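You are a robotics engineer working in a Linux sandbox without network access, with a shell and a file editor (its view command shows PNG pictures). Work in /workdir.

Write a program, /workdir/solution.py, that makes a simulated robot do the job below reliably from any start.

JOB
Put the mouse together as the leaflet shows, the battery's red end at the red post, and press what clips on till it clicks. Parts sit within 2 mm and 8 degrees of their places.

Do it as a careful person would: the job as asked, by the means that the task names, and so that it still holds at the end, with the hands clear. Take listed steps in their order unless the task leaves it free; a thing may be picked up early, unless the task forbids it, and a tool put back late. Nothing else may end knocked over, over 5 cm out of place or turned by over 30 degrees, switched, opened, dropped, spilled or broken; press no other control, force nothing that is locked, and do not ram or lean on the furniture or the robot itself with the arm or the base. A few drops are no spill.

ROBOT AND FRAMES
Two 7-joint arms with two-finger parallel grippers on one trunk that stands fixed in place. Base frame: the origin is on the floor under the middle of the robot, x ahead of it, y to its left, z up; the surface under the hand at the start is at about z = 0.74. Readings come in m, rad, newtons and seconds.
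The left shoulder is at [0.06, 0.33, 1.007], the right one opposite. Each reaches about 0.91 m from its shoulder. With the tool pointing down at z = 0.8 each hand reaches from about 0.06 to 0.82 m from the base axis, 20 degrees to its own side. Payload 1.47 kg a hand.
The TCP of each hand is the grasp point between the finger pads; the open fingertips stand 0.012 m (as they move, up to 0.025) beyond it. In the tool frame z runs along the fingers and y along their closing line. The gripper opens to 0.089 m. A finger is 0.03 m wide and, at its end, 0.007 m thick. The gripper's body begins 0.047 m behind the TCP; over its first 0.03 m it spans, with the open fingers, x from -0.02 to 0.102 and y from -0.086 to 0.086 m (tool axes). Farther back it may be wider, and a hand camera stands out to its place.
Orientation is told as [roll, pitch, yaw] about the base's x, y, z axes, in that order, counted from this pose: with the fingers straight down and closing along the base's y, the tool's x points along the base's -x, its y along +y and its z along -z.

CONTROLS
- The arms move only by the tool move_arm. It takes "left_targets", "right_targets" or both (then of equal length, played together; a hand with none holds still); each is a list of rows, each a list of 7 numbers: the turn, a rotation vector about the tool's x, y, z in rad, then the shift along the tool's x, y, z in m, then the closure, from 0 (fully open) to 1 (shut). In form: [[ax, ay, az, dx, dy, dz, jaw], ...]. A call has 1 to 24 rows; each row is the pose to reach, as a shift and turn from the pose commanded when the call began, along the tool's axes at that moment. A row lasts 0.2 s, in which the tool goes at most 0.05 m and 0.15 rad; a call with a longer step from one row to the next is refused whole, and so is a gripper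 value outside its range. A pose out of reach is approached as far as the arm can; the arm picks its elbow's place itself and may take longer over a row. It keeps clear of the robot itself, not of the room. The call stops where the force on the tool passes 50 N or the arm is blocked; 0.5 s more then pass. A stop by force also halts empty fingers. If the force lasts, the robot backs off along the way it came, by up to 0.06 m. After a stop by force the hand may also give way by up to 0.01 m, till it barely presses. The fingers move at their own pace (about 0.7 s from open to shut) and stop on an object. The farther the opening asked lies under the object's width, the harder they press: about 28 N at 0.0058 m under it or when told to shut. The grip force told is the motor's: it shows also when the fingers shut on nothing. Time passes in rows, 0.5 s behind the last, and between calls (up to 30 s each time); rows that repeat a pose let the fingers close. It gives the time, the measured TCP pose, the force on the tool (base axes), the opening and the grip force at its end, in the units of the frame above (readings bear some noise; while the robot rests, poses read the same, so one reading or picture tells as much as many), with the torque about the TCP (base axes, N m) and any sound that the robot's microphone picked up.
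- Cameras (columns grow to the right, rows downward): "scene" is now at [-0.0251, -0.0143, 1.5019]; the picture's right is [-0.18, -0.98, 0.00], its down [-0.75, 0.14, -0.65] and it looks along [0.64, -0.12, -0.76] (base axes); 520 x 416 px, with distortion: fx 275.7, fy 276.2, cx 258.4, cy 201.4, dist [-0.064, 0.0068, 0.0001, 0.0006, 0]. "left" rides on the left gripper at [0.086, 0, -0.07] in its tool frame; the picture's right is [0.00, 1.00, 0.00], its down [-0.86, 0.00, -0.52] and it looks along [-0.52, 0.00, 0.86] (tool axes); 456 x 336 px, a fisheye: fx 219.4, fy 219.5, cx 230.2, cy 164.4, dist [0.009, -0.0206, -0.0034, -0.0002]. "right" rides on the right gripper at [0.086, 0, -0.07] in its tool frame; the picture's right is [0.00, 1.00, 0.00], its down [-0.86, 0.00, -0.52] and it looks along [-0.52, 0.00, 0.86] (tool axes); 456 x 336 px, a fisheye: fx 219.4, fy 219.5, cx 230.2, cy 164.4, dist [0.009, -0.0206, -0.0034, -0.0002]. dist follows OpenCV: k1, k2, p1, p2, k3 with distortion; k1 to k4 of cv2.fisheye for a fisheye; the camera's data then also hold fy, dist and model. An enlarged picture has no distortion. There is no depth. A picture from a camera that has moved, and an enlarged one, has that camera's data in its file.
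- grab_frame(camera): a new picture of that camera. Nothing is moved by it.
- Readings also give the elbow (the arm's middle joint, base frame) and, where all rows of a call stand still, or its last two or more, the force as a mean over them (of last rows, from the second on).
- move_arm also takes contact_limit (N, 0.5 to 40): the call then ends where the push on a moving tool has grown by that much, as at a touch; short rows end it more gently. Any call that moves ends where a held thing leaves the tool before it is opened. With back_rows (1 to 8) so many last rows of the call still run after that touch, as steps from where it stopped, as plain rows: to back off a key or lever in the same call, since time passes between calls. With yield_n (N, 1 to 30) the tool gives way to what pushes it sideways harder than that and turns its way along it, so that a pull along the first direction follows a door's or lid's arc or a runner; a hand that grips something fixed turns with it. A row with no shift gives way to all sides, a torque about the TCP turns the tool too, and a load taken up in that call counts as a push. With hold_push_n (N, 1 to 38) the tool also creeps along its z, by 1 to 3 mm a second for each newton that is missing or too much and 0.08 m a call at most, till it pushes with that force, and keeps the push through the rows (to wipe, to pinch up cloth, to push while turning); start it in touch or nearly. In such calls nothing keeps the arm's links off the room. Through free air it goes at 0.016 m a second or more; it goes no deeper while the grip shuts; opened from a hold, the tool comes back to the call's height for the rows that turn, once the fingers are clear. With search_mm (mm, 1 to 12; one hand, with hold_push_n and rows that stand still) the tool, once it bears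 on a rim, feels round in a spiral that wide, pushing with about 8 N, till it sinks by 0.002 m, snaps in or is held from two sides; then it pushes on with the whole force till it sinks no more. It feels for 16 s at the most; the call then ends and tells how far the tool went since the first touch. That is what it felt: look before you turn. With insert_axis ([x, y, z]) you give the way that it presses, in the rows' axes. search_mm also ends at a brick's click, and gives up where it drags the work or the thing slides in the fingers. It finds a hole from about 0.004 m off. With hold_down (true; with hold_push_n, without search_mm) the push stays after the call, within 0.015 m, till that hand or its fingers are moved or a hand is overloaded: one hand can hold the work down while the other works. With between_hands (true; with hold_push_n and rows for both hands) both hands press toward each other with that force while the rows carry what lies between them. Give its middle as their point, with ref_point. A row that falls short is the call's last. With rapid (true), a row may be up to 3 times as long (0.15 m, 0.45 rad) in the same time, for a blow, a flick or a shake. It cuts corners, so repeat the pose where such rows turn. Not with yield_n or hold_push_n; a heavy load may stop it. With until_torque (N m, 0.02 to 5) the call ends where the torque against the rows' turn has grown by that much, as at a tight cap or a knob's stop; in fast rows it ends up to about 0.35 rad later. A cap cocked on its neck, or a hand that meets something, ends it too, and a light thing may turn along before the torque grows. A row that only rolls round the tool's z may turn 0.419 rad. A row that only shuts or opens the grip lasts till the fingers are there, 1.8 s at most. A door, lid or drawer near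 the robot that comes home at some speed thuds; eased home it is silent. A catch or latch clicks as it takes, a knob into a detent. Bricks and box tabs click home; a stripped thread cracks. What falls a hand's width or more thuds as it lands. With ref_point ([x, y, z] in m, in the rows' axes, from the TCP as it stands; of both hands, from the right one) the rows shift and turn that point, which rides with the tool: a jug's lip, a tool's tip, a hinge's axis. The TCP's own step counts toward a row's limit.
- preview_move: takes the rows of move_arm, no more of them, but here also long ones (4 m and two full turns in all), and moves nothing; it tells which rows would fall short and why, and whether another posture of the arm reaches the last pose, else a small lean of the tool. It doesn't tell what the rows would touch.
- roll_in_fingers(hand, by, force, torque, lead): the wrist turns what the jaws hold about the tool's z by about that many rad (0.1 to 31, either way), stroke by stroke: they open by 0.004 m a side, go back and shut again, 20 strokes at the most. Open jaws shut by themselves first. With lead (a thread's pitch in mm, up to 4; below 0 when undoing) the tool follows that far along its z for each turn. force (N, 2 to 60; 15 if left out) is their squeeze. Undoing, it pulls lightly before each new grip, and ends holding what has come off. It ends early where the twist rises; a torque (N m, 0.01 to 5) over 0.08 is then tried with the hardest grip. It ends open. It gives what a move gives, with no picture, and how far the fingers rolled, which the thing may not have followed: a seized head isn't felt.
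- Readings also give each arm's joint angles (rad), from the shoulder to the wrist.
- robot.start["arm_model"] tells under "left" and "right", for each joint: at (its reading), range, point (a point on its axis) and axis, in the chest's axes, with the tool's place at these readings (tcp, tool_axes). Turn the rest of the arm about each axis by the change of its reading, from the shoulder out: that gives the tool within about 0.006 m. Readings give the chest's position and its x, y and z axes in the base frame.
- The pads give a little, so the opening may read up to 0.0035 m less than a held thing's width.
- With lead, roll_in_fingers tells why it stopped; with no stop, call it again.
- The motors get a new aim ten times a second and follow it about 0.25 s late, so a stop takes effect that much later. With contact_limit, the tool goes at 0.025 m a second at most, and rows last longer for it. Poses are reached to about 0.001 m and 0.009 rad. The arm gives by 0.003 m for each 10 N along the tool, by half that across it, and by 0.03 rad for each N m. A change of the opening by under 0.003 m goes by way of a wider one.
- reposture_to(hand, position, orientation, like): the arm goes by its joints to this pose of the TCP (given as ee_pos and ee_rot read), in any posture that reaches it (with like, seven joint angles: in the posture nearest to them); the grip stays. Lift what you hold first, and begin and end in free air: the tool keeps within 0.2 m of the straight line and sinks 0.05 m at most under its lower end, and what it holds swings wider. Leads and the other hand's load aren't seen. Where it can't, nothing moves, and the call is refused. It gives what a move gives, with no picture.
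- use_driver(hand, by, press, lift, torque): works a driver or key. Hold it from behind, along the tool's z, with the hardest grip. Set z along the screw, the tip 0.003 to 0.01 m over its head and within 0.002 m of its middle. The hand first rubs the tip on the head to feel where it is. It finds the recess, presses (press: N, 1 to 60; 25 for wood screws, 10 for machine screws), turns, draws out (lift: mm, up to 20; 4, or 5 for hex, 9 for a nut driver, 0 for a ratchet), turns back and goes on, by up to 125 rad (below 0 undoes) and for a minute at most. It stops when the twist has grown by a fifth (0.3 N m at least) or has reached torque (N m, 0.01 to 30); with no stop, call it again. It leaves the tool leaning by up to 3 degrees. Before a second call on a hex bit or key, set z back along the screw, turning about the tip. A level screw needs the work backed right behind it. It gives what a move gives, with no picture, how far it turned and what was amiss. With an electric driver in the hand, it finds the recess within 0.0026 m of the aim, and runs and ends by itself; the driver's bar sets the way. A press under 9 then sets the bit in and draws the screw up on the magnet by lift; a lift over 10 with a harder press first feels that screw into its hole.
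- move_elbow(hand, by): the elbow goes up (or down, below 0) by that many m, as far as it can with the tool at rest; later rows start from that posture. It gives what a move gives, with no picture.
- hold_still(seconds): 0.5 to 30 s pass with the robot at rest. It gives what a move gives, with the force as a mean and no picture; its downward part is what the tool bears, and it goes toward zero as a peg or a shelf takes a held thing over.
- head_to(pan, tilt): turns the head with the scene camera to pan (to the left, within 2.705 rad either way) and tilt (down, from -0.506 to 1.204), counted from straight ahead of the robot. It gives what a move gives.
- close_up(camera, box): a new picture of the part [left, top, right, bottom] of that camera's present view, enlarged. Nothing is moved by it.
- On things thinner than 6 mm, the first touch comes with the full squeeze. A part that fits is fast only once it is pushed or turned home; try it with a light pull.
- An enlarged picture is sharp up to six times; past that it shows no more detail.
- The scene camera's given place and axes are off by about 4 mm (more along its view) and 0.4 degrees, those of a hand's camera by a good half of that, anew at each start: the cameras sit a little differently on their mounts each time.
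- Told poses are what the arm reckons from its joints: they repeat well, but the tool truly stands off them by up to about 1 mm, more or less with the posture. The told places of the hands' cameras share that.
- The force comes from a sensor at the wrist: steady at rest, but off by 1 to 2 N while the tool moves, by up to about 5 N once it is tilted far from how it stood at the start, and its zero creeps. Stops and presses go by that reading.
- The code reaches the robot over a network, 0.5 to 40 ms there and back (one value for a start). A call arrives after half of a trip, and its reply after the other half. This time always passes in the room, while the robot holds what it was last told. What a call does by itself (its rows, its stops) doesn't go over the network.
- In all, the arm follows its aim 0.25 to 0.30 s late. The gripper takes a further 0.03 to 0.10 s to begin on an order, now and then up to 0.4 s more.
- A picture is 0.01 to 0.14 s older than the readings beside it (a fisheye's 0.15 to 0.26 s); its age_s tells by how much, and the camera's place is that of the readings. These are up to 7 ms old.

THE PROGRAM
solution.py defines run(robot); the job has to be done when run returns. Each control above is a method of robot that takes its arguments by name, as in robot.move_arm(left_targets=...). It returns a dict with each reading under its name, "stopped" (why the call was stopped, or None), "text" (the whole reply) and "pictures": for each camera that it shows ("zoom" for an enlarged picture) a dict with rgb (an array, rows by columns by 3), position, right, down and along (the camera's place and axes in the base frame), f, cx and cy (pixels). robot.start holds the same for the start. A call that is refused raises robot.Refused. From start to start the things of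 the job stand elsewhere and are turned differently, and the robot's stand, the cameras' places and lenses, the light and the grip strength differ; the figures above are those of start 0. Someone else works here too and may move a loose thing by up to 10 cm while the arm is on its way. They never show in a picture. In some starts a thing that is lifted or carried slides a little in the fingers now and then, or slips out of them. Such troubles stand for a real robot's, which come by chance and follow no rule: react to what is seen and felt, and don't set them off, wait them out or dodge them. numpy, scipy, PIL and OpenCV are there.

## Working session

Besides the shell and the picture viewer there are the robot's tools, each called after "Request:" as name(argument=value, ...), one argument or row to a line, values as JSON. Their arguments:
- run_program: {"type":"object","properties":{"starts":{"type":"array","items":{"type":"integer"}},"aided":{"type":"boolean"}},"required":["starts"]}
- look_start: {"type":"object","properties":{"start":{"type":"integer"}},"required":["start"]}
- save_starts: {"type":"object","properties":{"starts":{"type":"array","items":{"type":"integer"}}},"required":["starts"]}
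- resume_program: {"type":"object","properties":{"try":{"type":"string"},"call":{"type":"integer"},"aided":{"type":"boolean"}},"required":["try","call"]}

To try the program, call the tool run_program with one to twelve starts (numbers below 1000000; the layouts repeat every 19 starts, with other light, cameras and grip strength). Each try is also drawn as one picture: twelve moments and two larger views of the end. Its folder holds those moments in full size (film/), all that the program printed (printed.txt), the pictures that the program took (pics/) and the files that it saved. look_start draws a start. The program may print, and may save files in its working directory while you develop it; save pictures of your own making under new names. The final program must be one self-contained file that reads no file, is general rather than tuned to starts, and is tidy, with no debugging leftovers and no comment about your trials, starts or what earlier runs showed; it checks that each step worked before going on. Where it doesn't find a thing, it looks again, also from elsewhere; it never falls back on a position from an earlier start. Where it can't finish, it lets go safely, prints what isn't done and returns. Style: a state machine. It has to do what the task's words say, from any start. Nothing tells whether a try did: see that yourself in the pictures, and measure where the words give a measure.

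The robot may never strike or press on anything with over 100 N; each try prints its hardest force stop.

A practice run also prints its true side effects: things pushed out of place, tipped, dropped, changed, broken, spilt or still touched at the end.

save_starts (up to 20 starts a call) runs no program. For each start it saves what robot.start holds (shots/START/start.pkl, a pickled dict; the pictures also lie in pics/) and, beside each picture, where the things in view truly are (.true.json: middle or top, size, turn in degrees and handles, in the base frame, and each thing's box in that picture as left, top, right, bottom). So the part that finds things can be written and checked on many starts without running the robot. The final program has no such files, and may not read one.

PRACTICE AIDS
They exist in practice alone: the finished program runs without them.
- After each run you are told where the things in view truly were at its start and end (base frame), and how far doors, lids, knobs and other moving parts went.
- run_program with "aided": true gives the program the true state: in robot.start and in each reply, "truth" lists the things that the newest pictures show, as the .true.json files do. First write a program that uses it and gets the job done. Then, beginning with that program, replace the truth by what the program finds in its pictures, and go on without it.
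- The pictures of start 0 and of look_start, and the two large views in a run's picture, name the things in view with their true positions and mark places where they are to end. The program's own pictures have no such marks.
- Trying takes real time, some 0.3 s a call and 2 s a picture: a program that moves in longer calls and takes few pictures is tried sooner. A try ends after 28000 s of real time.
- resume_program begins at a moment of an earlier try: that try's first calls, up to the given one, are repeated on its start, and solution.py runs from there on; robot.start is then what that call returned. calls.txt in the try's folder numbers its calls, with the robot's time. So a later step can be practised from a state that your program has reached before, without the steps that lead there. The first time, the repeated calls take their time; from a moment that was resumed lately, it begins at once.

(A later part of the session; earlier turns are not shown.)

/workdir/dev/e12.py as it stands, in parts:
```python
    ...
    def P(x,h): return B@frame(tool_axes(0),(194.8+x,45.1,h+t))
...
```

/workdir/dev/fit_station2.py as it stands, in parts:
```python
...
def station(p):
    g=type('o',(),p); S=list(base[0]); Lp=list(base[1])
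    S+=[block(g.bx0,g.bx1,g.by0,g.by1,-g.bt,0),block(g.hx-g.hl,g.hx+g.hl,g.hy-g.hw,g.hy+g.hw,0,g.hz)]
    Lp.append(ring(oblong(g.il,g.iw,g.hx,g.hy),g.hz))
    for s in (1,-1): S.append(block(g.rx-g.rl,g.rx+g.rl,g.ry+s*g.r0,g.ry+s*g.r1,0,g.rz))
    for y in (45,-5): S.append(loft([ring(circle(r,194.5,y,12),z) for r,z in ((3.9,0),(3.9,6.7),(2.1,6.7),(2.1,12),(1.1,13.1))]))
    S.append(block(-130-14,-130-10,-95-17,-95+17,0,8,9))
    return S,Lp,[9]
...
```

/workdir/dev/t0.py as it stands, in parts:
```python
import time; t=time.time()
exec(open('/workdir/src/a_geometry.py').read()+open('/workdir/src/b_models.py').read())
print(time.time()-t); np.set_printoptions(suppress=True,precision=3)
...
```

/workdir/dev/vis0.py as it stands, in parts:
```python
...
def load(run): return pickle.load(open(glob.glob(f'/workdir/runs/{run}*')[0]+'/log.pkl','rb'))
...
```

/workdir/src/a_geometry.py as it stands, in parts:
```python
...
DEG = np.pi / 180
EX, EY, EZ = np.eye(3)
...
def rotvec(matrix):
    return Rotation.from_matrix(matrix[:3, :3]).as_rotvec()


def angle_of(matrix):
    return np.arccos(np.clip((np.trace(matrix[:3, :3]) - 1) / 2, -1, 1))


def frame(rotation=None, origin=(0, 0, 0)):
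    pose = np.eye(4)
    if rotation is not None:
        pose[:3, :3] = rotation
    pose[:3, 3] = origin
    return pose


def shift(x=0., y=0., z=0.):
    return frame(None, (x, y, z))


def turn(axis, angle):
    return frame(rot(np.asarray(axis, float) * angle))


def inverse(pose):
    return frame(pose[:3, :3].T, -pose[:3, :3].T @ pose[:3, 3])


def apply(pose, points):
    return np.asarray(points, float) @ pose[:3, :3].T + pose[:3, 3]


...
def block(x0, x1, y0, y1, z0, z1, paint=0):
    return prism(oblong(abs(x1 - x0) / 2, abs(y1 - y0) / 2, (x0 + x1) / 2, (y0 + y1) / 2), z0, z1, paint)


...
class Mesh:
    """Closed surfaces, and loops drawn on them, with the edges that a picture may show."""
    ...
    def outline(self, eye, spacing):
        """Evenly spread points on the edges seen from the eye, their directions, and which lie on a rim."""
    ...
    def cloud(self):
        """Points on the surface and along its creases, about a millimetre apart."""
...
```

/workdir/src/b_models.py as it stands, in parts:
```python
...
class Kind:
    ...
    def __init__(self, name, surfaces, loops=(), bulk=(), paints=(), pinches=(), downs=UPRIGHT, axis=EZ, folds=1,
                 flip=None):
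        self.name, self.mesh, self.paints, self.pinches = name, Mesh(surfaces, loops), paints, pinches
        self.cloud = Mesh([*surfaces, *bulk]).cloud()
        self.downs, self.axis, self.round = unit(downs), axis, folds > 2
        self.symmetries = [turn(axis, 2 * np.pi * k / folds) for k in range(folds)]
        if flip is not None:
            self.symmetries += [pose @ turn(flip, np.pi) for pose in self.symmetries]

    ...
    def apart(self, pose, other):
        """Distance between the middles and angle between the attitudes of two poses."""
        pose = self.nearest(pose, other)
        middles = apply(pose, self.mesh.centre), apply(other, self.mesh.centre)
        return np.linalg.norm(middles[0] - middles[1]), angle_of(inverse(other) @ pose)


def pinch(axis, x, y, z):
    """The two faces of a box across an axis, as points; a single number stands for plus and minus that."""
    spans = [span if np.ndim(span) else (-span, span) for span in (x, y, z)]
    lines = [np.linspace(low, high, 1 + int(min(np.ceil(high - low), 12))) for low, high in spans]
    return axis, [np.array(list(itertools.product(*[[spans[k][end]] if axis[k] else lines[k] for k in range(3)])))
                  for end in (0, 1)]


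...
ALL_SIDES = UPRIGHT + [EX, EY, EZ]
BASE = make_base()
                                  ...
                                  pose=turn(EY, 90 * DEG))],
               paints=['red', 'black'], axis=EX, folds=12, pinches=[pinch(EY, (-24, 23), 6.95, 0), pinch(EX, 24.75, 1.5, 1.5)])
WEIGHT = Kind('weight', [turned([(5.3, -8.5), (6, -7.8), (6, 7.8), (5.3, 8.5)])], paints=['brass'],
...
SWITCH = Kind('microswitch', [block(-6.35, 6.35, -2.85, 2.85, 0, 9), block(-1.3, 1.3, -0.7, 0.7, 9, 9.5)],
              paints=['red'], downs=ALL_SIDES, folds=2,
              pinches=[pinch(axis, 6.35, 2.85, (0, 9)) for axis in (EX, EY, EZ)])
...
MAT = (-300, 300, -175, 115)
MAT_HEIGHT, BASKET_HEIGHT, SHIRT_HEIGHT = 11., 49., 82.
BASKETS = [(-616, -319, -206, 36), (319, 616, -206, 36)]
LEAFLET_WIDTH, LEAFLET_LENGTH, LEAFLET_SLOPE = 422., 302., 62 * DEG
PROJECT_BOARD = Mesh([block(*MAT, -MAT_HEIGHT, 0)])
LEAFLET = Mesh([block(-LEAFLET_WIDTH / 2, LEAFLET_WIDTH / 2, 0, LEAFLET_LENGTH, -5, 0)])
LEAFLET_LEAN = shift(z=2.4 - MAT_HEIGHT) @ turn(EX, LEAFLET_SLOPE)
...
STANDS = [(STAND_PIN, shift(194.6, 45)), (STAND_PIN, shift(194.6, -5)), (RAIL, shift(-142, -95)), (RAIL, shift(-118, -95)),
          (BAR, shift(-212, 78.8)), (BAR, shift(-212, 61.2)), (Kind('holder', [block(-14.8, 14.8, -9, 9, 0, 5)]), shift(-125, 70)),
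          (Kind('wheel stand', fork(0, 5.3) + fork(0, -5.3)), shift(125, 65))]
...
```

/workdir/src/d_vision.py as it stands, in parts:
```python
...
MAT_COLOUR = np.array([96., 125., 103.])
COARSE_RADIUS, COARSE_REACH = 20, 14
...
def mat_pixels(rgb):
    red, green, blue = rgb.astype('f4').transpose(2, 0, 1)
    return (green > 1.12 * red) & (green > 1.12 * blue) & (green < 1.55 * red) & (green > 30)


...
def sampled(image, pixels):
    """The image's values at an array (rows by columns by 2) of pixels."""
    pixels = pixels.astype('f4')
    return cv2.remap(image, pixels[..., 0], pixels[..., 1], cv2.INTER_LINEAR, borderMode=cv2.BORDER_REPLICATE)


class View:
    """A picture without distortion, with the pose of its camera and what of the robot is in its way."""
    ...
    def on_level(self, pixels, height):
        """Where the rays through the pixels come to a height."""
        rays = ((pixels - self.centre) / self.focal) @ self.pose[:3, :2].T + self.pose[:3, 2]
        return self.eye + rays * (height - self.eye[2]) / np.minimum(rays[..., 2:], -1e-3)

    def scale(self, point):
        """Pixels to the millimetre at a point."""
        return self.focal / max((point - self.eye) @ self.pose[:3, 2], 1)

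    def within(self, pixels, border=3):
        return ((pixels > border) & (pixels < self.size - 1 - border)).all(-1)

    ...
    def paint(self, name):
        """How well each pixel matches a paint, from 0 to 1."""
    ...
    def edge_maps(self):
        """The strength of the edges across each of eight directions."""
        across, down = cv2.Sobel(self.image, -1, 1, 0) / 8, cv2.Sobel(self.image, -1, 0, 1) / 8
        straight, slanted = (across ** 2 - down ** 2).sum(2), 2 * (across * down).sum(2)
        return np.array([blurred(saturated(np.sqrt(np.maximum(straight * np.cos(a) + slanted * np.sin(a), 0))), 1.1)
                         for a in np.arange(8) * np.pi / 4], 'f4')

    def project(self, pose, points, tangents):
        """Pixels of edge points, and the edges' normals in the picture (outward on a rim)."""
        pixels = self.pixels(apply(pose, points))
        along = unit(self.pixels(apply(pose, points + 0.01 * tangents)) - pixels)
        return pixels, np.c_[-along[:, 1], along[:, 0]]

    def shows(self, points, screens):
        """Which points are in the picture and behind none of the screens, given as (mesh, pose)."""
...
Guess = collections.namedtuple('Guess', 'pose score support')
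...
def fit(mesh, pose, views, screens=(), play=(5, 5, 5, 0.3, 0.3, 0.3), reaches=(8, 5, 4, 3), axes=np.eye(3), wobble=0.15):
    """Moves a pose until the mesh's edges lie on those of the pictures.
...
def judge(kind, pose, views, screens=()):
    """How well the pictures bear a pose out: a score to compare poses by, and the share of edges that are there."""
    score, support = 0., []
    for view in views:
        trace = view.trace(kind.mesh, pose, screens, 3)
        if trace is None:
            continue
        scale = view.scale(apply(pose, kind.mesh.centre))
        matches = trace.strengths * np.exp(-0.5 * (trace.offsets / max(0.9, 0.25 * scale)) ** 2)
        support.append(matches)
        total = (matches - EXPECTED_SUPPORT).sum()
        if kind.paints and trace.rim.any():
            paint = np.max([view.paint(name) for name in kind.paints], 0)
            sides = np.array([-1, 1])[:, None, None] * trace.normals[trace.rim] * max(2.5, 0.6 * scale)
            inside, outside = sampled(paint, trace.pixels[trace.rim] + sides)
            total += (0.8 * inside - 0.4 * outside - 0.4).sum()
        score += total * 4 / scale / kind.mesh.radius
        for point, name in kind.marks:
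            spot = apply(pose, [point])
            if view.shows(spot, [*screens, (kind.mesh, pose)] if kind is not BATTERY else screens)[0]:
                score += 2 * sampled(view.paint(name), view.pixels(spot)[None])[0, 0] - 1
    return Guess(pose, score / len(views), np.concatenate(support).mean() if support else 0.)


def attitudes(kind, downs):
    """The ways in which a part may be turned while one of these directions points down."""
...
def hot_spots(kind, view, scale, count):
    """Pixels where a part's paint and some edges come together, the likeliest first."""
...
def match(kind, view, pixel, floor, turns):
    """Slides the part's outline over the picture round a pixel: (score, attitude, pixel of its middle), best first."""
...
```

```bash
cd /workdir && python3 - <<'EOF'
p='/workdir/src/d_vision.py'; s=open(p).read()
old=s[s.index("        for point, name in kind.marks:"):s.index("    return Guess(pose, score / len(views)")]
new='''        for point, normal, name in kind.marks:
            spot = apply(pose, [point])
            if (view.eye - spot[0]) @ pose[:3, :3] @ normal >= 0 and view.shows(spot, screens)[0]:
                score += 2 * sampled(view.paint(name), view.pixels(spot)[None])[0, 0] - 1
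'''
s=s.replace(old,new); open(p,'w').write(s)
p='/workdir/src/b_models.py'; s=open(p).read()
s=s.replace("""                 flip=None):
        self.name, self.mesh, self.paints, self.pinches = name, Mesh(surfaces, loops), paints, pinches
""","""                 flip=None, marks=()):
        self.name, self.mesh, self.pinches = name, Mesh(surfaces, loops), pinches
        self.paints, self.marks = paints, marks
""")
s=s.replace("paints=['red', 'black'], axis=EX, folds=12, pinches=[pinch(EY, (-24, 23), 6.95, 0), pinch(EX, 24.75, 1.5, 1.5)])",
"""paints=['red', 'black'], marks=[((18, 0, 0), (0, 0, 0), 'red'), ((-18, 0, 0), (0, 0, 0), 'black')],
               axis=EX, folds=12, pinches=[pinch(EY, (-24, 23), 6.95, 0), pinch(EX, 24.75, 1.5, 1.5)])""")
s=s.replace("paints=['red'], downs=ALL_SIDES, folds=2,","paints=['red'], marks=[((0, 0, 9.3), (0, 0, 1), 'white')], downs=ALL_SIDES, folds=2,")
open(p,'w').write(s)
EOF
cat > src/e_world.py <<'EOF'


# ---------------------------------------------------------------- the table and what lies on it

TABLE = 740.


class Thing:
    """A part or a fixture; the pose of a part is None while it is not known where it is."""

    def __init__(self, kind, pose=None):
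        self.kind, self.pose = kind, pose

    @property
    def middle(self):
        return apply(self.pose, self.kind.mesh.centre)


def inside(points, box, grown=0.):
    x, y = points[..., 0], points[..., 1]
    return (x > box[0] - grown) & (x < box[1] + grown) & (y > box[2] - grown) & (y < box[3] + grown)


class World:
    """What is known of the table.  The station is the frame of the mouse, with its origin on the mat."""

    def __init__(self, station, leaflet):
        self.station, self.leaflet = station, leaflet
        self.base = Thing(BASE, station)
        self.fixtures = [self.base] + [Thing(kind, station @ pose) for kind, pose in STANDS]
        self.parts = []

    def things(self, but=None):
        return [thing for thing in self.fixtures + self.parts if thing is not but and thing.pose is not None]

    def screens(self, but=None):
        return [(PROJECT_BOARD, self.station)] + [(thing.kind.mesh, thing.pose) for thing in self.things(but)]

    def correct(self, change):
        self.station = change @ self.station
        for thing in self.things():
            thing.pose = change @ thing.pose

    def floor(self, points):
        """The height of the mat or the table under the points."""
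        return self.station[2, 3] - MAT_HEIGHT * ~inside(apply(inverse(self.station), points), MAT)

    def ground(self, points):
        """The height of the furniture under the points: mat, table, baskets and leaflet."""
        local = apply(inverse(self.station), points)
        height = -MAT_HEIGHT * ~inside(local, MAT)
        for basket in BASKETS:
            height = np.where(inside(local, basket, -25), SHIRT_HEIGHT, np.where(inside(local, basket), BASKET_HEIGHT, height))
        local = apply(inverse(self.leaflet), local)
        slope = np.minimum(local[..., 1] * np.tan(LEAFLET_SLOPE), LEAFLET_LENGTH * np.sin(LEAFLET_SLOPE)) - MAT_HEIGHT + 3
        behind = inside(local, (-LEAFLET_WIDTH / 2, LEAFLET_WIDTH / 2, 0, LEAFLET_LENGTH))
        return self.station[2, 3] + np.where(behind, slope, height)

    def gap_under(self, kind, pose):
        points = apply(pose, kind.sparse)
        return (points[:, 2] - self.floor(points)).min()

    def laid(self, kind, view, pixel, attitude):
        """The pose in which a part, seen at a pixel, rests on the mat or the table."""
        height = self.station[2, 3] - ((kind.mesh.hull - kind.mesh.centre) @ attitude[2]).min()
        poses = [frame(attitude, view.on_level(pixel, height - lower) - attitude @ kind.mesh.centre)
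                 for lower in np.arange(MAT_HEIGHT + 1)]
        return min(poses, key=lambda pose: abs(self.gap_under(kind, pose)))

    def clashes(self, part, pose):
        """Whether a part at this pose would be well inside of the furniture or of another thing."""
        points = apply(pose, part.kind.sparse)
        if (self.ground(points) > points[:, 2] + 4).mean() > 0.2:
            return True
        for thing in self.things(part):
            if np.linalg.norm(thing.middle - points.mean(0)) < thing.kind.mesh.radius + part.kind.mesh.radius:
                if (thing.kind.depth(apply(inverse(thing.pose), points)) > -1).mean() > 0.5:
                    return True
        return False

    def guesses(self, part, views, pixels, downs, keep=5):
        """Poses of a part that is seen near one of these pixels of the first view, the likeliest first."""
        kind, view, screens = part.kind, views[0], self.screens(part)
        turns = attitudes(kind, downs)
        found = sorted((entry for pixel in pixels for entry in match(
            kind, view, pixel, self.floor(view.on_level(pixel, self.station[2, 3])), turns)[:8 * keep]), key=lambda e: -e[0])
        poses = []
        for _, attitude, pixel in found:
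            pose = self.laid(kind, view, pixel, attitude)
            if len(poses) < keep and not any(kind.alike(pose, other) for other in poses) and not self.clashes(part, pose):
                poses.append(pose)
        return sorted((self.refined(kind, pose, views, screens) for pose in poses), key=lambda guess: -guess.score)

    @staticmethod
    def refined(kind, pose, views, screens):
        blur = kind.mesh.radius * views[0].scale(apply(pose, kind.mesh.centre)) / COARSE_RADIUS
        reaches = [int(max(3, k * blur)) for k in (4, 3, 2, 1, 0)]
        play = (3, 3, 0.5 if len(views) == 1 else 3, 0.1, 0.1, 0.3)
        return judge(kind, fit(kind.mesh, pose, views, screens, play, reaches), views, screens)


def board_in(view):
    """The station as the outline of the green mat tells it, or None."""
    mask = cv2.morphologyEx(mat_pixels(view.rgb).astype('u1'), cv2.MORPH_OPEN, np.ones((3, 3)))
    contours = cv2.findContours(mask, cv2.RETR_EXTERNAL, cv2.CHAIN_APPROX_NONE)[0]
    for contour in sorted(contours, key=cv2.contourArea, reverse=True)[:3]:
        rim = view.on_level(contour[:, 0], TABLE + MAT_HEIGHT)
        middle, (length, width), angle = cv2.minAreaRect(rim[:, :2].astype('f4'))
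        if length < width:
            length, width, angle = width, length, angle + 90
        if abs(length - MAT[1] + MAT[0]) < 40 and abs(width - MAT[3] + MAT[2]) < 40:
            stations = [shift(*middle, TABLE + MAT_HEIGHT) @ turn(EZ, (angle + way) * DEG) @ shift(y=-(MAT[2] + MAT[3]) / 2)
                        for way in (0, 180)]
            dark = [sampled(view.paint('black'), view.pixels(apply(station, BASE.sparse))[None]).mean() for station in stations]
            return stations[np.argmax(dark)]
    return None


def leaflet_in(view, station):
    """Where the foot of the leaflet stands, in the station's frame."""
    maps = view.edge_maps()
    places = np.array(list(itertools.product(np.arange(-220, 220, 2.), np.arange(MAT[3], 230, 1.5), [0])))
    best = -1, None
    for yaw in np.arange(-8, 8.1, 0.7) * DEG:
        pose = station @ shift(y=160) @ turn(EZ, yaw) @ LEAFLET_LEAN
        points, tangents, _ = LEAFLET.outline(apply(inverse(pose), view.eye), 30 / view.focal)
        points, tangents = points[points[:, 1] < 70], tangents[points[:, 1] < 70]
        normals = view.project(pose, points, tangents)[1]
        pixels = view.pixels(apply(pose, points) + (places[:, None] - [0, 160, 0]) @ station[:3, :3].T)
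        x, y = np.clip(np.round(pixels).astype(int), 0, view.size - 1).transpose(2, 0, 1)
        across = np.round(np.arctan2(normals[:, 1], normals[:, 0]) * 8 / np.pi).astype(int) % 8
        scores = (maps[across, y, x] * view.within(pixels)).sum(1)
        if scores.max() > best[0]:
            best = scores.max(), shift(*places[scores.argmax()]) @ turn(EZ, yaw)
    return best[1]
EOF
python3 - <<'EOF'
p='/workdir/src/b_models.py'; s=open(p).read()
s=s.replace("""        self.cloud = Mesh([*surfaces, *bulk]).cloud()
""","""        self.cloud = Mesh([*surfaces, *bulk]).cloud()
        self.sparse = self.cloud[np.unique(np.round(self.cloud * 5 / self.mesh.radius), axis=0, return_index=True)[1]]
        self.sparse = np.vstack([self.sparse, self.mesh.hull])
        self.walls = ConvexHull(self.sparse).equations
""")
s=s.replace("""        return np.linalg.norm(middles[0] - middles[1]), angle_of(inverse(other) @ pose)
""","""        return np.linalg.norm(middles[0] - middles[1]), angle_of(inverse(other) @ pose)

    def alike(self, pose, other):
        distance, angle = self.apart(pose, other)
        return distance < 0.3 * self.mesh.radius and angle < 20 * DEG

    def depth(self, points):
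        \"\"\"How deep points, given in the thing's frame, lie inside its hull.\"\"\"
        return -(points @ self.walls[:, :3].T + self.walls[:, 3]).max(1)
""")
open(p,'w').write(s)
EOF
cat > dev/lib.py <<'EOF'
import glob,pickle,time,sys
for f in sorted(glob.glob('/workdir/src/*.py')): exec(compile(open(f).read(),f,'exec'))
np.set_printoptions(suppress=True,precision=2,linewidth=200)
def loadlog(run): return pickle.load(open(glob.glob(f'/workdir/runs/{run}')[0]+'/log.pkl','rb'))
def told(p): return frame(Rotation.from_matrix(np.array([p['right'],p['down'],p['along']]).T).as_matrix(),np.array(p['position'])*1000)
def balanced(rgb):
    m=mat_pixels(rgb); return (rgb*(MAT_COLOUR/np.median(rgb[m],axis=0)) if m.mean()>.03 else rgb*1.).astype('f4')
def mosaic(P):
    f=min(p['f'] for p in P)
    lo=np.min([(-p['cx']*f/p['f'],-p['cy']*f/p['f']) for p in P],0); hi=np.max([((p['rgb'].shape[1]-p['cx'])*f/p['f'],(p['rgb'].shape[0]-p['cy'])*f/p['f']) for p in P],0)
    W,H=(hi-lo).astype(int); im=np.zeros((H,W,3),'u1')
    for p in P:
        k=f/p['f']; cv2.warpAffine(p['rgb'],np.array([[k,0,-lo[0]-k*p['cx']],[0,k,-lo[1]-k*p['cy']]]),(W,H),im,cv2.INTER_CUBIC,cv2.BORDER_TRANSPARENT)
    return View(balanced(im),f,-lo,told(P[0]))
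def draw(view,items,scale=1,colour=(0,255,255)):
    im=cv2.resize(np.clip(view.rgb,0,255).astype('u1'),None,fx=scale,fy=scale,interpolation=cv2.INTER_CUBIC)
    for mesh,pose in items:
        pts=apply(pose,mesh.outline(apply(inverse(pose),view.eye),3/scale/view.focal)[0])
        for u in ((view.pixels(pts)+.5)*scale-.5).round().astype(int):
            if 0<=u[0]<im.shape[1] and 0<=u[1]<im.shape[0]: im[u[1],u[0]]=colour
    return im
def show(ims,cols=1,out='/workdir/pics/m.png'):
    h=max(i.shape[0] for i in ims); w=max(i.shape[1] for i in ims); ims=[np.pad(i,((0,h-i.shape[0]),(0,w-i.shape[1]),(0,0))) for i in ims]
    while len(ims)%cols: ims.append(ims[0]*0)
    cv2.imwrite(out,np.vstack([np.hstack(ims[i:i+cols]) for i in range(0,len(ims),cols)])[...,::-1])
EOF
cat > dev/t1.py <<'EOF'
exec(open('/workdir/dev/lib.py').read())
S=pickle.load(open('/workdir/dev/scene.pkl','rb')); ims=[]
for s in map(int,sys.argv[1:]):
    t=time.time(); L=loadlog(f'01[23]_start{s}'); v=mosaic([l['pic'] for l in L[1:]])
    st=board_in(v)
    if st is None: print(s,'no board'); continue
    st=fit(PROJECT_BOARD,st,[v],play=(10,10,10,.02,.02,.03),reaches=(14,9,6,4,3),wobble=.01)
    t1=time.time(); lf=leaflet_in(v,st); d=inverse(S[s])@st
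    print(s,d[:3,3],rotvec(d)/DEG,'leaflet',lf[:3,3],rotvec(lf)[2]/DEG,'%.1f %.1f'%(t1-t,time.time()-t1))
    ims.append(draw(v,[(LEAFLET,st@lf@LEAFLET_LEAN),(PROJECT_BOARD,st)])[:230])
show(ims[:4])
EOF
python3 dev/t1.py 0 1 2 3 4 5 6 7 8 9 10 11 12 13 14 15 16 17 18
```

```text
0 [ 0.01 -2.66  0.73] [ 0.76  0.   -0.  ] leaflet [  0. 172.   0.] -0.2999999999999981 0.2 1.0
1 [-1.25  0.94 -3.37] [ 1.14 -0.02 -0.01] leaflet [  2. 172.   0.] 0.4000000000000021 0.1 0.9
2 [-1.12  0.2  -2.59] [ 1.13 -0.24 -0.21] leaflet [ 68. 145.   0.] -0.999999999999998 0.1 0.9
3 [ 0.09 -2.5   0.65] [0.75 0.01 0.02] leaflet [ 52.  164.5   0. ] -0.999999999999998 0.1 0.9
4 [-1.89  1.97 -4.21] [1.19 0.03 0.02] leaflet [-14.  143.5   0. ] 1.8000000000000025 0.1 0.9
5 [ 1.07  5.69 -8.61] [-0.01  0.03  0.05] leaflet [ 14. 160.   0.] 2.5000000000000036 0.1 0.9
6 [-1.72  3.07 -4.29] [ 0.68 -0.04 -0.03] leaflet [-130.  154.    0.] -3.8 0.1 0.9
7 [ 0.29 -2.28  0.29] [0.8  0.03 0.01] leaflet [-10.  158.5   0. ] -0.2999999999999981 0.1 0.9
8 [-1.48  1.1  -3.6 ] [ 1.18 -0.07 -0.06] leaflet [ 22.  158.5   0. ] 0.4000000000000021 0.1 1.0
9 [ 0.19  0.05 -2.68] [-0.05  0.52 -0.12] leaflet [-10. 154.   0.] -0.999999999999998 0.1 0.9
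10 [-1.69  3.79 -4.32] [0.37 0.02 0.02] leaflet [  8. 157.   0.] 0.4000000000000021 0.1 0.9
11 [ 0.14 -2.38  0.44] [ 0.79 -0.04 -0.02] leaflet [-84. 157.   0.] -1.6999999999999977 0.1 0.9
12 [-2.26  1.43 -3.83] [ 1.19 -0.1  -0.11] leaflet [-40.  158.5   0. ] 1.1000000000000014 0.1 0.9
13 [-0.01 -2.55  0.56] [ 0.78 -0.05 -0.03] leaflet [ 18.  152.5   0. ] -0.999999999999998 0.1 0.9
14 [ 0.08 -2.57  0.54] [0.82 0.05 0.01] leaflet [  0. 172.   0.] 0.4000000000000021 0.1 0.9
15 [-1.5   0.75 -3.1 ] [ 1.13 -0.21 -0.19] leaflet [  6. 166.   0.] 1.8000000000000025 0.1 0.9
16 [ 0.03 -0.78 -0.03] [ 0.32 -0.02 -0.  ] leaflet [-16. 166.   0.] -0.999999999999998 0.1 0.9
17 [-0.02 -2.32  0.32] [ 0.84 -0.08 -0.09] leaflet [  0. 172.   0.] -0.2999999999999981 0.1 0.9
18 [-1.51  1.21 -3.67] [ 1.22 -0.08 -0.07] leaflet [-10. 160.   0.] -1.6999999999999977 0.1 0.9
```

View /workdir/pics/m.png

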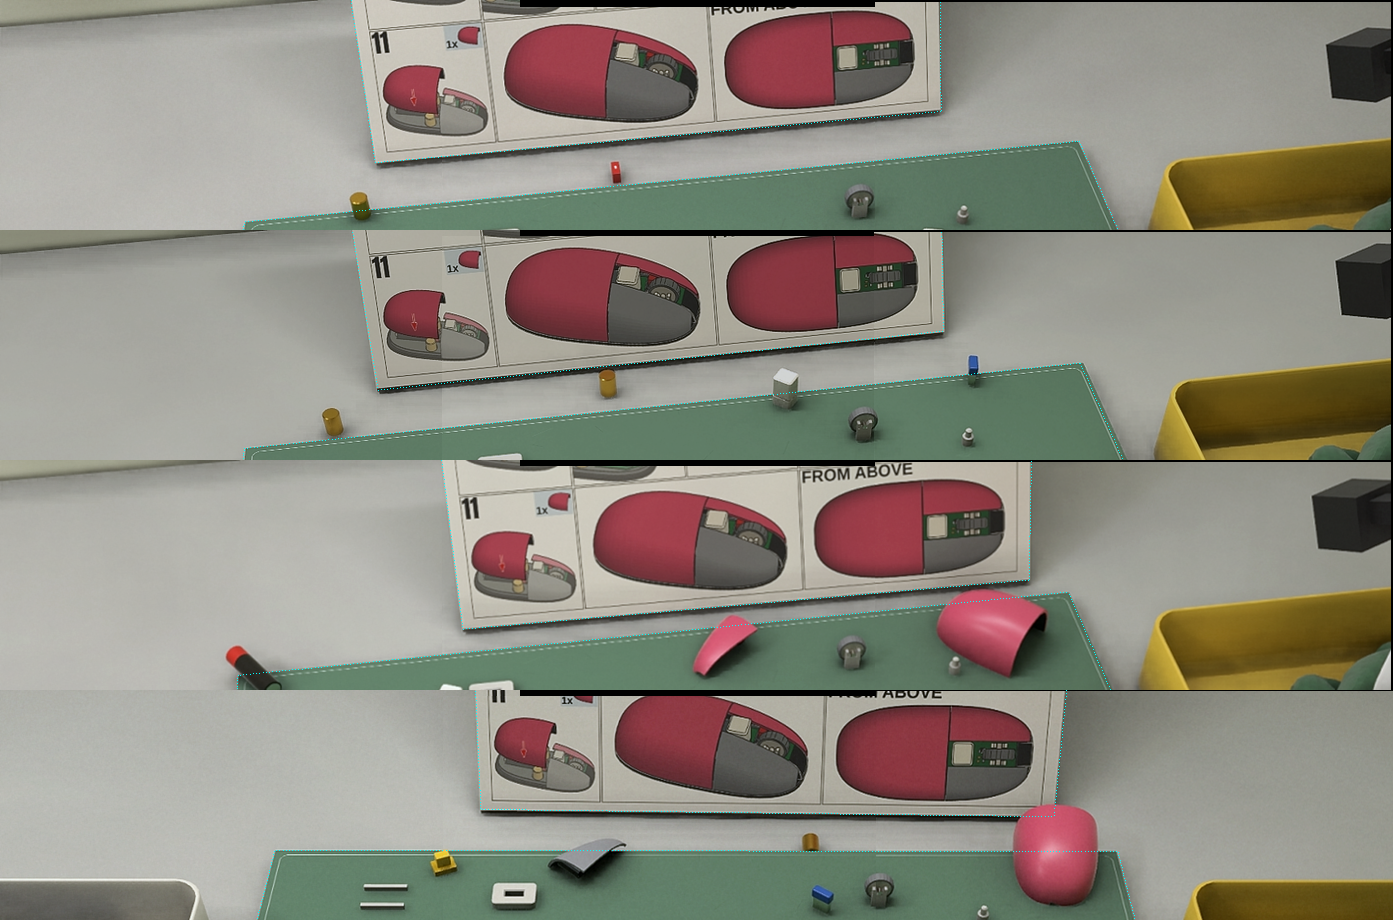

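```bash
cd /workdir && python3 - <<'EOF'
p='/workdir/src/b_models.py'; s=open(p).read()
s=s.replace("self.name, self.mesh, self.pinches = name, Mesh(surfaces, loops), pinches","self.name, self.surfaces, self.mesh, self.pinches = name, surfaces, Mesh(surfaces, loops), pinches")
s+='''STATION = Mesh([block(*MAT, -MAT_HEIGHT, 0)] + [(apply(pose, points), triangles, paint) for kind, pose in [(BASE, shift())] + STANDS
                                               for points, triangles, paint in kind.surfaces])
'''
open(p,'w').write(s)
EOF
cat > dev/t1.py <<'EOF'
exec(open('/workdir/dev/lib.py').read())
S=pickle.load(open('/workdir/dev/scene.pkl','rb')); ims=[]
for s in map(int,sys.argv[1:]):
    t=time.time(); L=loadlog(f'01[23]_start{s}'); v=mosaic([l['pic'] for l in L[1:]])
    st=board_in(v); d0=inverse(S[s])@st
    st=fit(STATION,st,[v],play=(10,10,10,.01,.01,.03),reaches=(7,6,5,4,3,3),wobble=.01)
    d=inverse(S[s])@st
    print(s,d0[:3,3],rotvec(d0)/DEG,d[:3,3],rotvec(d)/DEG,'%.1f'%(time.time()-t))
EOF
python3 dev/t1.py 0 1 2 3 4 5 6 7 8 9 10 11 12 13 14 15 16 17 18
```

```text
0 [-0.57 -5.62  5.49] [0.57 0.1  0.13] [-0.18 -2.81  1.01] [0.74 0.01 0.  ] 0.2
1 [ 0.78  1.86 -2.43] [0.52 0.34 0.26] [-0.03 -0.07 -0.02] [-0.03 -0.04 -0.03] 0.2
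2 [-0.31 -3.89  3.61] [0.39 0.03 0.03] [-0.08 -0.11  0.01] [-0.03 -0.03 -0.02] 0.2
3 [-0.27 -1.34  0.47] [ 0.01 -0.08  0.01] [-0.04 -0.09  0.04] [-0.03 -0.    0.01] 0.2
4 [-0.14  1.31 -2.1 ] [0.03 0.04 0.04] [-0.05 -0.23  0.2 ] [-0.04 -0.02 -0.02] 0.2
5 [-1.1  -5.48  5.73] [ 0.02 -0.09 -0.05] [-0.56 -3.14  1.83] [-0.95 -0.13 -0.08] 0.2
6 [ 0.9   0.88 -1.61] [0.09 0.34 0.28] [-0.03 -0.   -0.02] [-0.02 -0.02 -0.01] 0.2
7 [-0.56 -4.92  5.05] [ 0.2  -0.29 -0.19] [ 0.01 -0.05 -0.04] [-0.03  0.01  0.  ] 0.2
8 [ 0.14 -0.96  0.68] [0.38 0.15 0.12] [-0.03 -0.06 -0.03] [-0.02 -0.02 -0.02] 0.2
9 [-0.58 -8.04  8.48] [ 0.1   0.31 -0.24] [-0.18 -8.32  7.27] [-0.96  0.49 -0.14] 0.2
10 [-0.3   2.4  -3.21] [ 0.23 -0.11 -0.1 ] [-0.   -0.07  0.03] [-0.03 -0.01 -0.  ] 0.1
11 [ 0.28 -3.15  3.32] [0.23 0.22 0.17] [ 0.02 -0.   -0.08] [-0.01 -0.02 -0.01] 0.2
12 [-0.68  0.92 -1.39] [ 0.25 -0.29 -0.21] [ 0.03 -0.14  0.14] [-0.04  0.02  0.01] 0.2
13 [-0.02 -2.55  2.39] [ 0.38  0.01 -0.01] [-0.02 -0.14  0.05] [-0.04 -0.03 -0.02] 0.2
14 [ 0.18 -6.98  8.67] [ 0.22  0.13 -0.02] [-0.02 -0.11  0.03] [-0.03 -0.02 -0.02] 0.2
15 [ 0.08 -1.06  0.5 ] [ 0.55 -0.06 -0.04] [-0.01 -0.09  0.04] [-0.03 -0.    0.01] 0.2
16 [ 0.92 -0.08 -0.08] [0.09 0.45 0.26] [-0.06 -0.06 -0.03] [-0.01 -0.05 -0.05] 0.2
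17 [ 0.34 -6.43  6.41] [0.52 0.29 0.24] [-0.11 -2.37  0.54] [ 0.82 -0.12 -0.14] 0.2
18 [ 0.16 -1.49  1.35] [0.13 0.1  0.07] [-0.01  0.01 -0.09] [-0.01 -0.03 -0.03] 0.2
```

```bash
cd /workdir && python3 - <<'EOF'
p='/workdir/src/e_world.py'; s=open(p).read()
s=s.replace("""            return stations[np.argmax(dark)]
""","""            filled = cv2.fillPoly(np.zeros_like(view.rgb), [cv2.convexHull(contour)], (99, 99, 99))
            station = fit(Mesh([block(*MAT, -0.5, 0)]), stations[np.argmax(dark)], [View(filled, view.focal, view.centre, view.pose)],
                          play=(20, 20, 20, 0.01, 0.01, 0.05), reaches=(16, 10, 5), wobble=0.01)
            return fit(STATION, station, [view], play=(5, 5, 5, 0.01, 0.01, 0.01), reaches=(4, 4, 3, 3), wobble=0.01)
""")
open(p,'w').write(s)
EOF
sed -i 's/^    st=fit(STATION.*$//' dev/t1.py; python3 dev/t1.py 0 1 2 3 4 5 6 7 8 9 10 11 12 13 14 15 16 17 18 | cut -c1-50
cat > dev/t2.py <<'EOF'
exec(open('/workdir/dev/lib.py').read())
KINDS=[CIRCUIT_BOARD,WHEEL,PALM_SHELL,BATTERY,PINK_COVER,GREY_COVER,RECEIVER,LENS,WEIGHT,WEIGHT,SWITCH,SWITCH,BUTTON]
NAMES={'circuit board':'mouse circuit board','scroll wheel':'grey scroll wheel','palm shell':'pink palm shell','battery':'mouse battery','pink cover':'pink button cover','grey cover':'grey button cover','receiver':'blue receiver','lens':'yellow lens','weight':'brass weight','microswitch':'red microswitch','speed button':'white speed button'}
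ims=[]
for s in map(int,sys.argv[1:]):
    t=time.time(); L=loadlog(f'01[23]_start{s}'); v=mosaic([l['pic'] for l in L[1:]])
    T={(x['name'],tuple(x['centre'])):x for l in L for x in l['truth']}
    st=board_in(v); lf=leaflet_in(v,st); true=shift(*(L[0]['base']*1000),751.3)@turn(EZ,-np.pi/2)
    v.pose=true@inverse(st)@v.pose; w=World(true,lf); w.parts=[Thing(k) for k in KINDS]; out=[]
    for part in w.parts:
        k=part.kind
        if k in ON_STANDS: gs=[w.refined(k,true@ON_STANDS[k],[v],w.screens(part))]
        else:
            px=hot_spots(k,v,v.scale(true[:3,3]),200); P=v.on_level(px,true[2,3]+k.mesh.radius/3)
            ok=(w.ground(P)<true[2,3]+20)&inside(apply(inverse(true),P),MAT,90)
            for th in w.things(part): ok&=th.kind.depth(apply(inverse(th.pose),P))<0
            gs=w.guesses(part,[v],px[ok][:12],k.downs,keep=8)
        g=gs[0]; part.pose=g.pose
        tr=[np.array(x['centre'])*1000-part.middle for x in T.values() if x['name']==NAMES[k.name]]
        e=min([np.linalg.norm(d[:2]) for d in tr]) if tr else -1
        far=[h.score for h in gs if k.apart(h.pose,g.pose)[0]>k.mesh.radius]
        out.append('%s%s %.0f %.1f/%.1f %.2f'%('!!' if e>7 else '',k.name[:4],e,g.score,far[0] if far else -9,g.support))
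    print(s,'%.0fs'%(time.time()-t),' | '.join(out),flush=True)
    ims.append(draw(v,[(p.kind.mesh,p.pose) for p in w.parts]))
show(ims[:2])
EOF
python3 dev/t2.py 0 1
```

```text
0 [-0.11 -0.03 -0.03] [-0.03 -0.07 -0.06] [-0.11 -
1 [-0.04 -0.08 -0.01] [-0.04 -0.05 -0.03] [-0.04 -
2 [-0.07 -0.11  0.02] [-0.04 -0.03 -0.02] [-0.07 -
3 [-0.03 -0.15  0.07] [-0.02  0.    0.02] [-0.03 -
4 [-0.07 -0.72  0.08] [ 0.31 -0.04 -0.06] [-0.07 -
5 [ 1.02  8.22 -9.29] [-0.81 -0.04 -0.01] [ 1.02  
6 [-0.04 -0.03  0.01] [-0.02 -0.03 -0.02] [-0.04 -
7 [ 0.01 -0.03 -0.06] [-0.02  0.02  0.01] [ 0.01 -
8 [-0.03 -0.06 -0.02] [-0.03 -0.02 -0.02] [-0.03 -
9 [ 0.02  2.59 -3.4 ] [-0.85  0.5  -0.12] [ 0.02  
10 [ 0.   -0.14  0.11] [-0.03 -0.   -0.  ] [ 0.   
11 [ 0.02  0.01 -0.1 ] [-0.01 -0.02 -0.01] [ 0.02 
12 [ 0.04 -0.13  0.13] [-0.04  0.03  0.02] [ 0.04 
13 [-0.02 -0.14  0.05] [-0.04 -0.02 -0.01] [-0.02 
14 [-0.02 -0.06 -0.03] [-0.03 -0.01 -0.02] [-0.02 
15 [-0.01 -0.11  0.06] [-0.03 -0.    0.01] [-0.01 
16 [-0.05 -0.09 -0.05] [ 0.02 -0.05 -0.03] [-0.05 
17 [-0.09 -0.64  0.17] [ 0.26 -0.07 -0.07] [-0.09 
18 [ 0.02 -0.33  0.06] [0.14 0.01 0.11] [ 0.02 -0.
0 6s circ 1 2.6/-9.0 0.57 | scro 1 2.7/-9.0 0.58 | palm 1 3.5/-9.0 0.68 | batt 1 4.6/-9.0 0.67 | pink 2 3.6/-9.0 0.75 | grey 0 1.8/-1.3 0.57 | rece 1 3.9/2.2 0.64 | lens 1 4.2/-9.0 0.63 | weig 1 5.3/4.8 0.70 | weig 1 4.8/2.7 0.66 | micr 1 5.0/4.6 0.86 | micr 0 4.6/0.3 0.77 | !!spee 404 0.5/-0.2 0.40
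1 5s circ 1 2.9/-9.0 0.58 | scro 1 2.9/-9.0 0.63 | palm 1 2.9/-9.0 0.64 | batt 1 3.3/0.1 0.56 | pink 1 2.8/-9.0 0.62 | grey 5 2.9/-9.0 0.71 | rece 2 3.2/2.0 0.61 | lens 1 3.5/-9.0 0.64 | weig 2 5.8/4.6 0.74 | weig 2 4.6/0.7 0.62 | micr 1 3.6/3.0 0.77 | micr 1 3.0/-9.0 0.74 | spee 2 1.1/-0.2 0.50
```

```bash
cd /workdir && python3 dev/t2.py 5 9 2 3 4 6 7 8 10 11 12 13 14 15 16 17 18 | sed 's/circ[^|]*| //'
```

```text
5 6s scro 0 2.4/-9.0 0.55 | palm 1 1.8/-9.0 0.72 | batt 0 4.1/1.1 0.67 | pink 1 3.2/-9.0 0.65 | grey 1 1.8/-1.2 0.55 | rece 1 3.5/2.2 0.59 | lens 1 5.9/-9.0 0.78 | weig 1 5.2/3.6 0.66 | !!weig 12 3.6/0.6 0.62 | micr 1 4.2/4.1 0.74 | micr 1 4.1/-9.0 0.72 | spee 1 1.6/-9.0 0.47
9 5s scro 1 2.9/-9.0 0.60 | palm 1 2.8/-9.0 0.76 | batt 4 -1.6/-3.3 0.44 | pink 3 3.3/-9.0 0.64 | grey 6 1.9/-9.0 0.55 | rece 1 2.9/1.4 0.57 | lens 1 5.0/-9.0 0.64 | weig 1 5.6/5.5 0.71 | weig 1 5.5/2.7 0.73 | micr 0 4.6/4.5 0.80 | micr 2 4.5/-9.0 0.74 | spee 2 4.8/-9.0 0.60
2 5s scro 1 2.3/-9.0 0.56 | palm 1 3.5/-9.0 0.74 | batt 1 0.9/-2.5 0.71 | pink 2 3.9/-9.0 0.69 | grey 1 2.7/0.1 0.57 | rece 0 3.8/2.4 0.63 | lens 1 4.7/-1.2 0.67 | weig 1 5.3/4.5 0.67 | weig 1 4.5/-9.0 0.63 | micr 1 4.5/4.2 0.74 | micr 1 4.2/0.6 0.72 | !!spee 72 -0.1/-0.3 0.31
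3 5s scro 1 2.8/-9.0 0.60 | palm 2 2.1/-9.0 0.73 | batt 0 3.7/-2.1 0.59 | pink 1 3.1/-9.0 0.67 | grey 1 1.6/-1.1 0.56 | rece 1 4.3/2.3 0.68 | lens 2 5.3/-9.0 0.76 | weig 1 5.0/1.0 0.67 | weig 1 2.8/1.0 0.51 | micr 1 4.1/3.2 0.77 | micr 1 3.2/-9.0 0.78 | spee 1 2.1/-9.0 0.49
4 5s scro 1 2.7/-9.0 0.58 | palm 3 3.7/-9.0 0.70 | batt 1 3.5/0.5 0.62 | pink 1 3.3/-9.0 0.62 | grey 1 2.8/-0.6 0.57 | rece 0 3.9/-9.0 0.66 | lens 1 4.9/-9.0 0.69 | weig 1 5.6/5.1 0.70 | weig 0 5.1/2.1 0.67 | micr 1 4.8/4.1 0.79 | micr 0 4.1/0.2 0.73 | !!spee 375 1.1/0.4 0.41
6 6s scro 1 2.6/-9.0 0.57 | palm 1 2.9/-9.0 0.75 | batt 1 2.6/-2.1 0.64 | pink 1 2.8/-9.0 0.64 | grey 1 2.6/-1.3 0.56 | rece 0 3.3/0.9 0.57 | lens 0 5.1/-9.0 0.64 | weig 0 5.3/4.7 0.68 | weig 1 4.7/2.1 0.63 | micr 1 4.2/3.9 0.73 | micr 1 3.9/1.5 0.75 | spee 2 3.8/-9.0 0.62
7 5s scro 1 3.1/-9.0 0.62 | palm 1 2.8/-9.0 0.75 | batt 3 3.6/-2.4 0.65 | pink 2 3.2/-9.0 0.78 | grey 1 2.9/0.1 0.63 | rece 1 3.8/2.0 0.63 | lens 0 5.4/-9.0 0.69 | weig 1 5.0/2.8 0.65 | !!weig 11 2.8/1.8 0.58 | micr 1 4.2/3.4 0.70 | micr 1 3.4/-9.0 0.75 | !!spee 168 0.5/-0.2 0.36
8 6s scro 0 2.5/-9.0 0.54 | palm 2 3.3/-9.0 0.69 | batt 1 4.5/-1.6 0.65 | !!pink 9 1.6/-9.0 0.48 | grey 1 2.0/-0.2 0.55 | rece 1 3.9/1.9 0.64 | lens 2 4.5/-9.0 0.70 | weig 1 5.7/5.7 0.71 | weig 1 5.7/2.0 0.70 | micr 1 4.5/3.8 0.74 | micr 1 3.8/-9.0 0.75 | !!spee 280 0.4/0.1 0.40
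10 6s scro 1 3.1/-9.0 0.60 | palm 2 2.7/-9.0 0.80 | !!batt 10 4.9/-9.0 0.75 | pink 1 4.0/-9.0 0.78 | grey 1 1.8/0.1 0.58 | rece 1 3.4/1.3 0.62 | lens 1 5.6/-9.0 0.80 | weig 1 5.1/2.8 0.64 | !!weig 11 2.8/2.2 0.59 | micr 1 3.9/2.2 0.71 | micr 1 2.9/0.3 0.67 | !!spee 292 0.0/-0.6 0.35
11 6s scro 0 2.9/-9.0 0.61 | palm 1 3.2/-9.0 0.74 | batt 3 4.1/0.9 0.66 | pink 2 4.3/-9.0 0.79 | !!grey 49 0.1/-0.6 0.48 | rece 1 3.6/1.2 0.62 | lens 0 5.5/-9.0 0.74 | weig 1 5.2/4.9 0.70 | weig 1 4.9/2.4 0.66 | micr 1 4.9/2.1 0.77 | micr 1 3.1/1.6 0.76 | !!spee 204 0.4/0.2 0.35
12 5s scro 1 2.9/-9.0 0.59 | palm 1 2.2/-9.0 0.72 | batt 2 2.4/-0.9 0.65 | pink 1 4.0/-9.0 0.68 | grey 1 2.7/-0.6 0.67 | rece 1 4.1/2.2 0.65 | lens 1 4.4/-9.0 0.67 | weig 2 5.5/4.8 0.71 | weig 1 4.8/2.8 0.67 | micr 0 5.3/3.8 0.80 | micr 2 3.8/1.2 0.77 | spee 4 0.1/-9.0 0.34
13 5s scro 1 3.0/-9.0 0.60 | palm 1 3.2/-9.0 0.73 | !!batt 12 4.4/0.1 0.68 | pink 2 3.7/-9.0 0.76 | grey 6 0.9/-0.8 0.36 | rece 1 3.8/2.8 0.65 | lens 1 4.9/-0.5 0.64 | weig 1 5.5/5.4 0.72 | weig 2 5.4/2.5 0.70 | micr 1 4.2/4.2 0.76 | micr 2 4.2/0.8 0.75 | !!spee 489 -0.3/-0.7 0.33
14 5s scro 1 3.0/-9.0 0.59 | palm 1 2.2/-9.0 0.55 | batt 3 3.8/-9.0 0.65 | pink 4 3.3/-9.0 0.66 | !!grey 422 -0.0/-0.7 0.48 | rece 1 3.8/2.5 0.66 | lens 2 4.7/-9.0 0.65 | weig 1 5.4/3.9 0.73 | weig 1 3.9/-9.0 0.65 | micr 1 4.3/3.9 0.75 | micr 1 3.9/1.4 0.72 | !!spee 256 -0.0/-0.2 0.32
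15 5s scro 0 2.3/-9.0 0.55 | palm 1 3.3/-9.0 0.65 | batt 1 3.9/-0.8 0.63 | pink 1 3.9/-9.0 0.80 | !!grey 14 -0.4/-0.7 0.31 | rece 1 3.5/1.2 0.61 | lens 2 5.9/-0.1 0.72 | weig 1 5.7/4.5 0.73 | weig 1 4.5/2.9 0.64 | micr 0 4.9/4.5 0.76 | micr 1 4.5/-9.0 0.71 | !!spee 269 0.5/-0.1 0.40
16 5s scro 1 2.7/-9.0 0.57 | palm 1 3.2/-9.0 0.70 | batt 2 1.1/-0.7 0.55 | pink 1 4.0/-9.0 0.70 | !!grey 14 0.1/-0.6 0.38 | rece 1 3.3/1.5 0.59 | lens 1 4.9/-9.0 0.64 | weig 1 5.5/5.2 0.70 | weig 1 5.2/2.4 0.67 | micr 1 4.7/4.1 0.73 | micr 2 4.1/0.9 0.76 | spee 2 3.3/-9.0 0.56
17 5s scro 0 2.0/-9.0 0.54 | palm 0 4.2/-9.0 0.80 | batt 2 3.8/-1.6 0.62 | pink 1 3.7/-9.0 0.80 | grey 1 2.4/-1.4 0.62 | rece 0 3.8/2.1 0.63 | lens 1 6.4/-9.0 0.78 | weig 1 5.2/5.1 0.68 | weig 0 5.1/3.4 0.65 | micr 1 4.5/4.2 0.70 | micr 0 4.4/0.3 0.70 | spee 2 3.3/-9.0 0.57
18 5s scro 1 2.4/-9.0 0.57 | palm 3 3.5/-9.0 0.70 | batt 1 3.8/-1.6 0.59 | pink 0 4.0/-9.0 0.72 | grey 1 1.5/-1.1 0.56 | rece 0 3.6/2.3 0.61 | lens 1 5.4/-9.0 0.69 | weig 1 5.5/4.9 0.70 | weig 0 4.9/0.1 0.63 | micr 1 4.4/4.4 0.74 | micr 1 4.4/-9.0 0.77 | !!spee 16 2.8/-9.0 0.55
```

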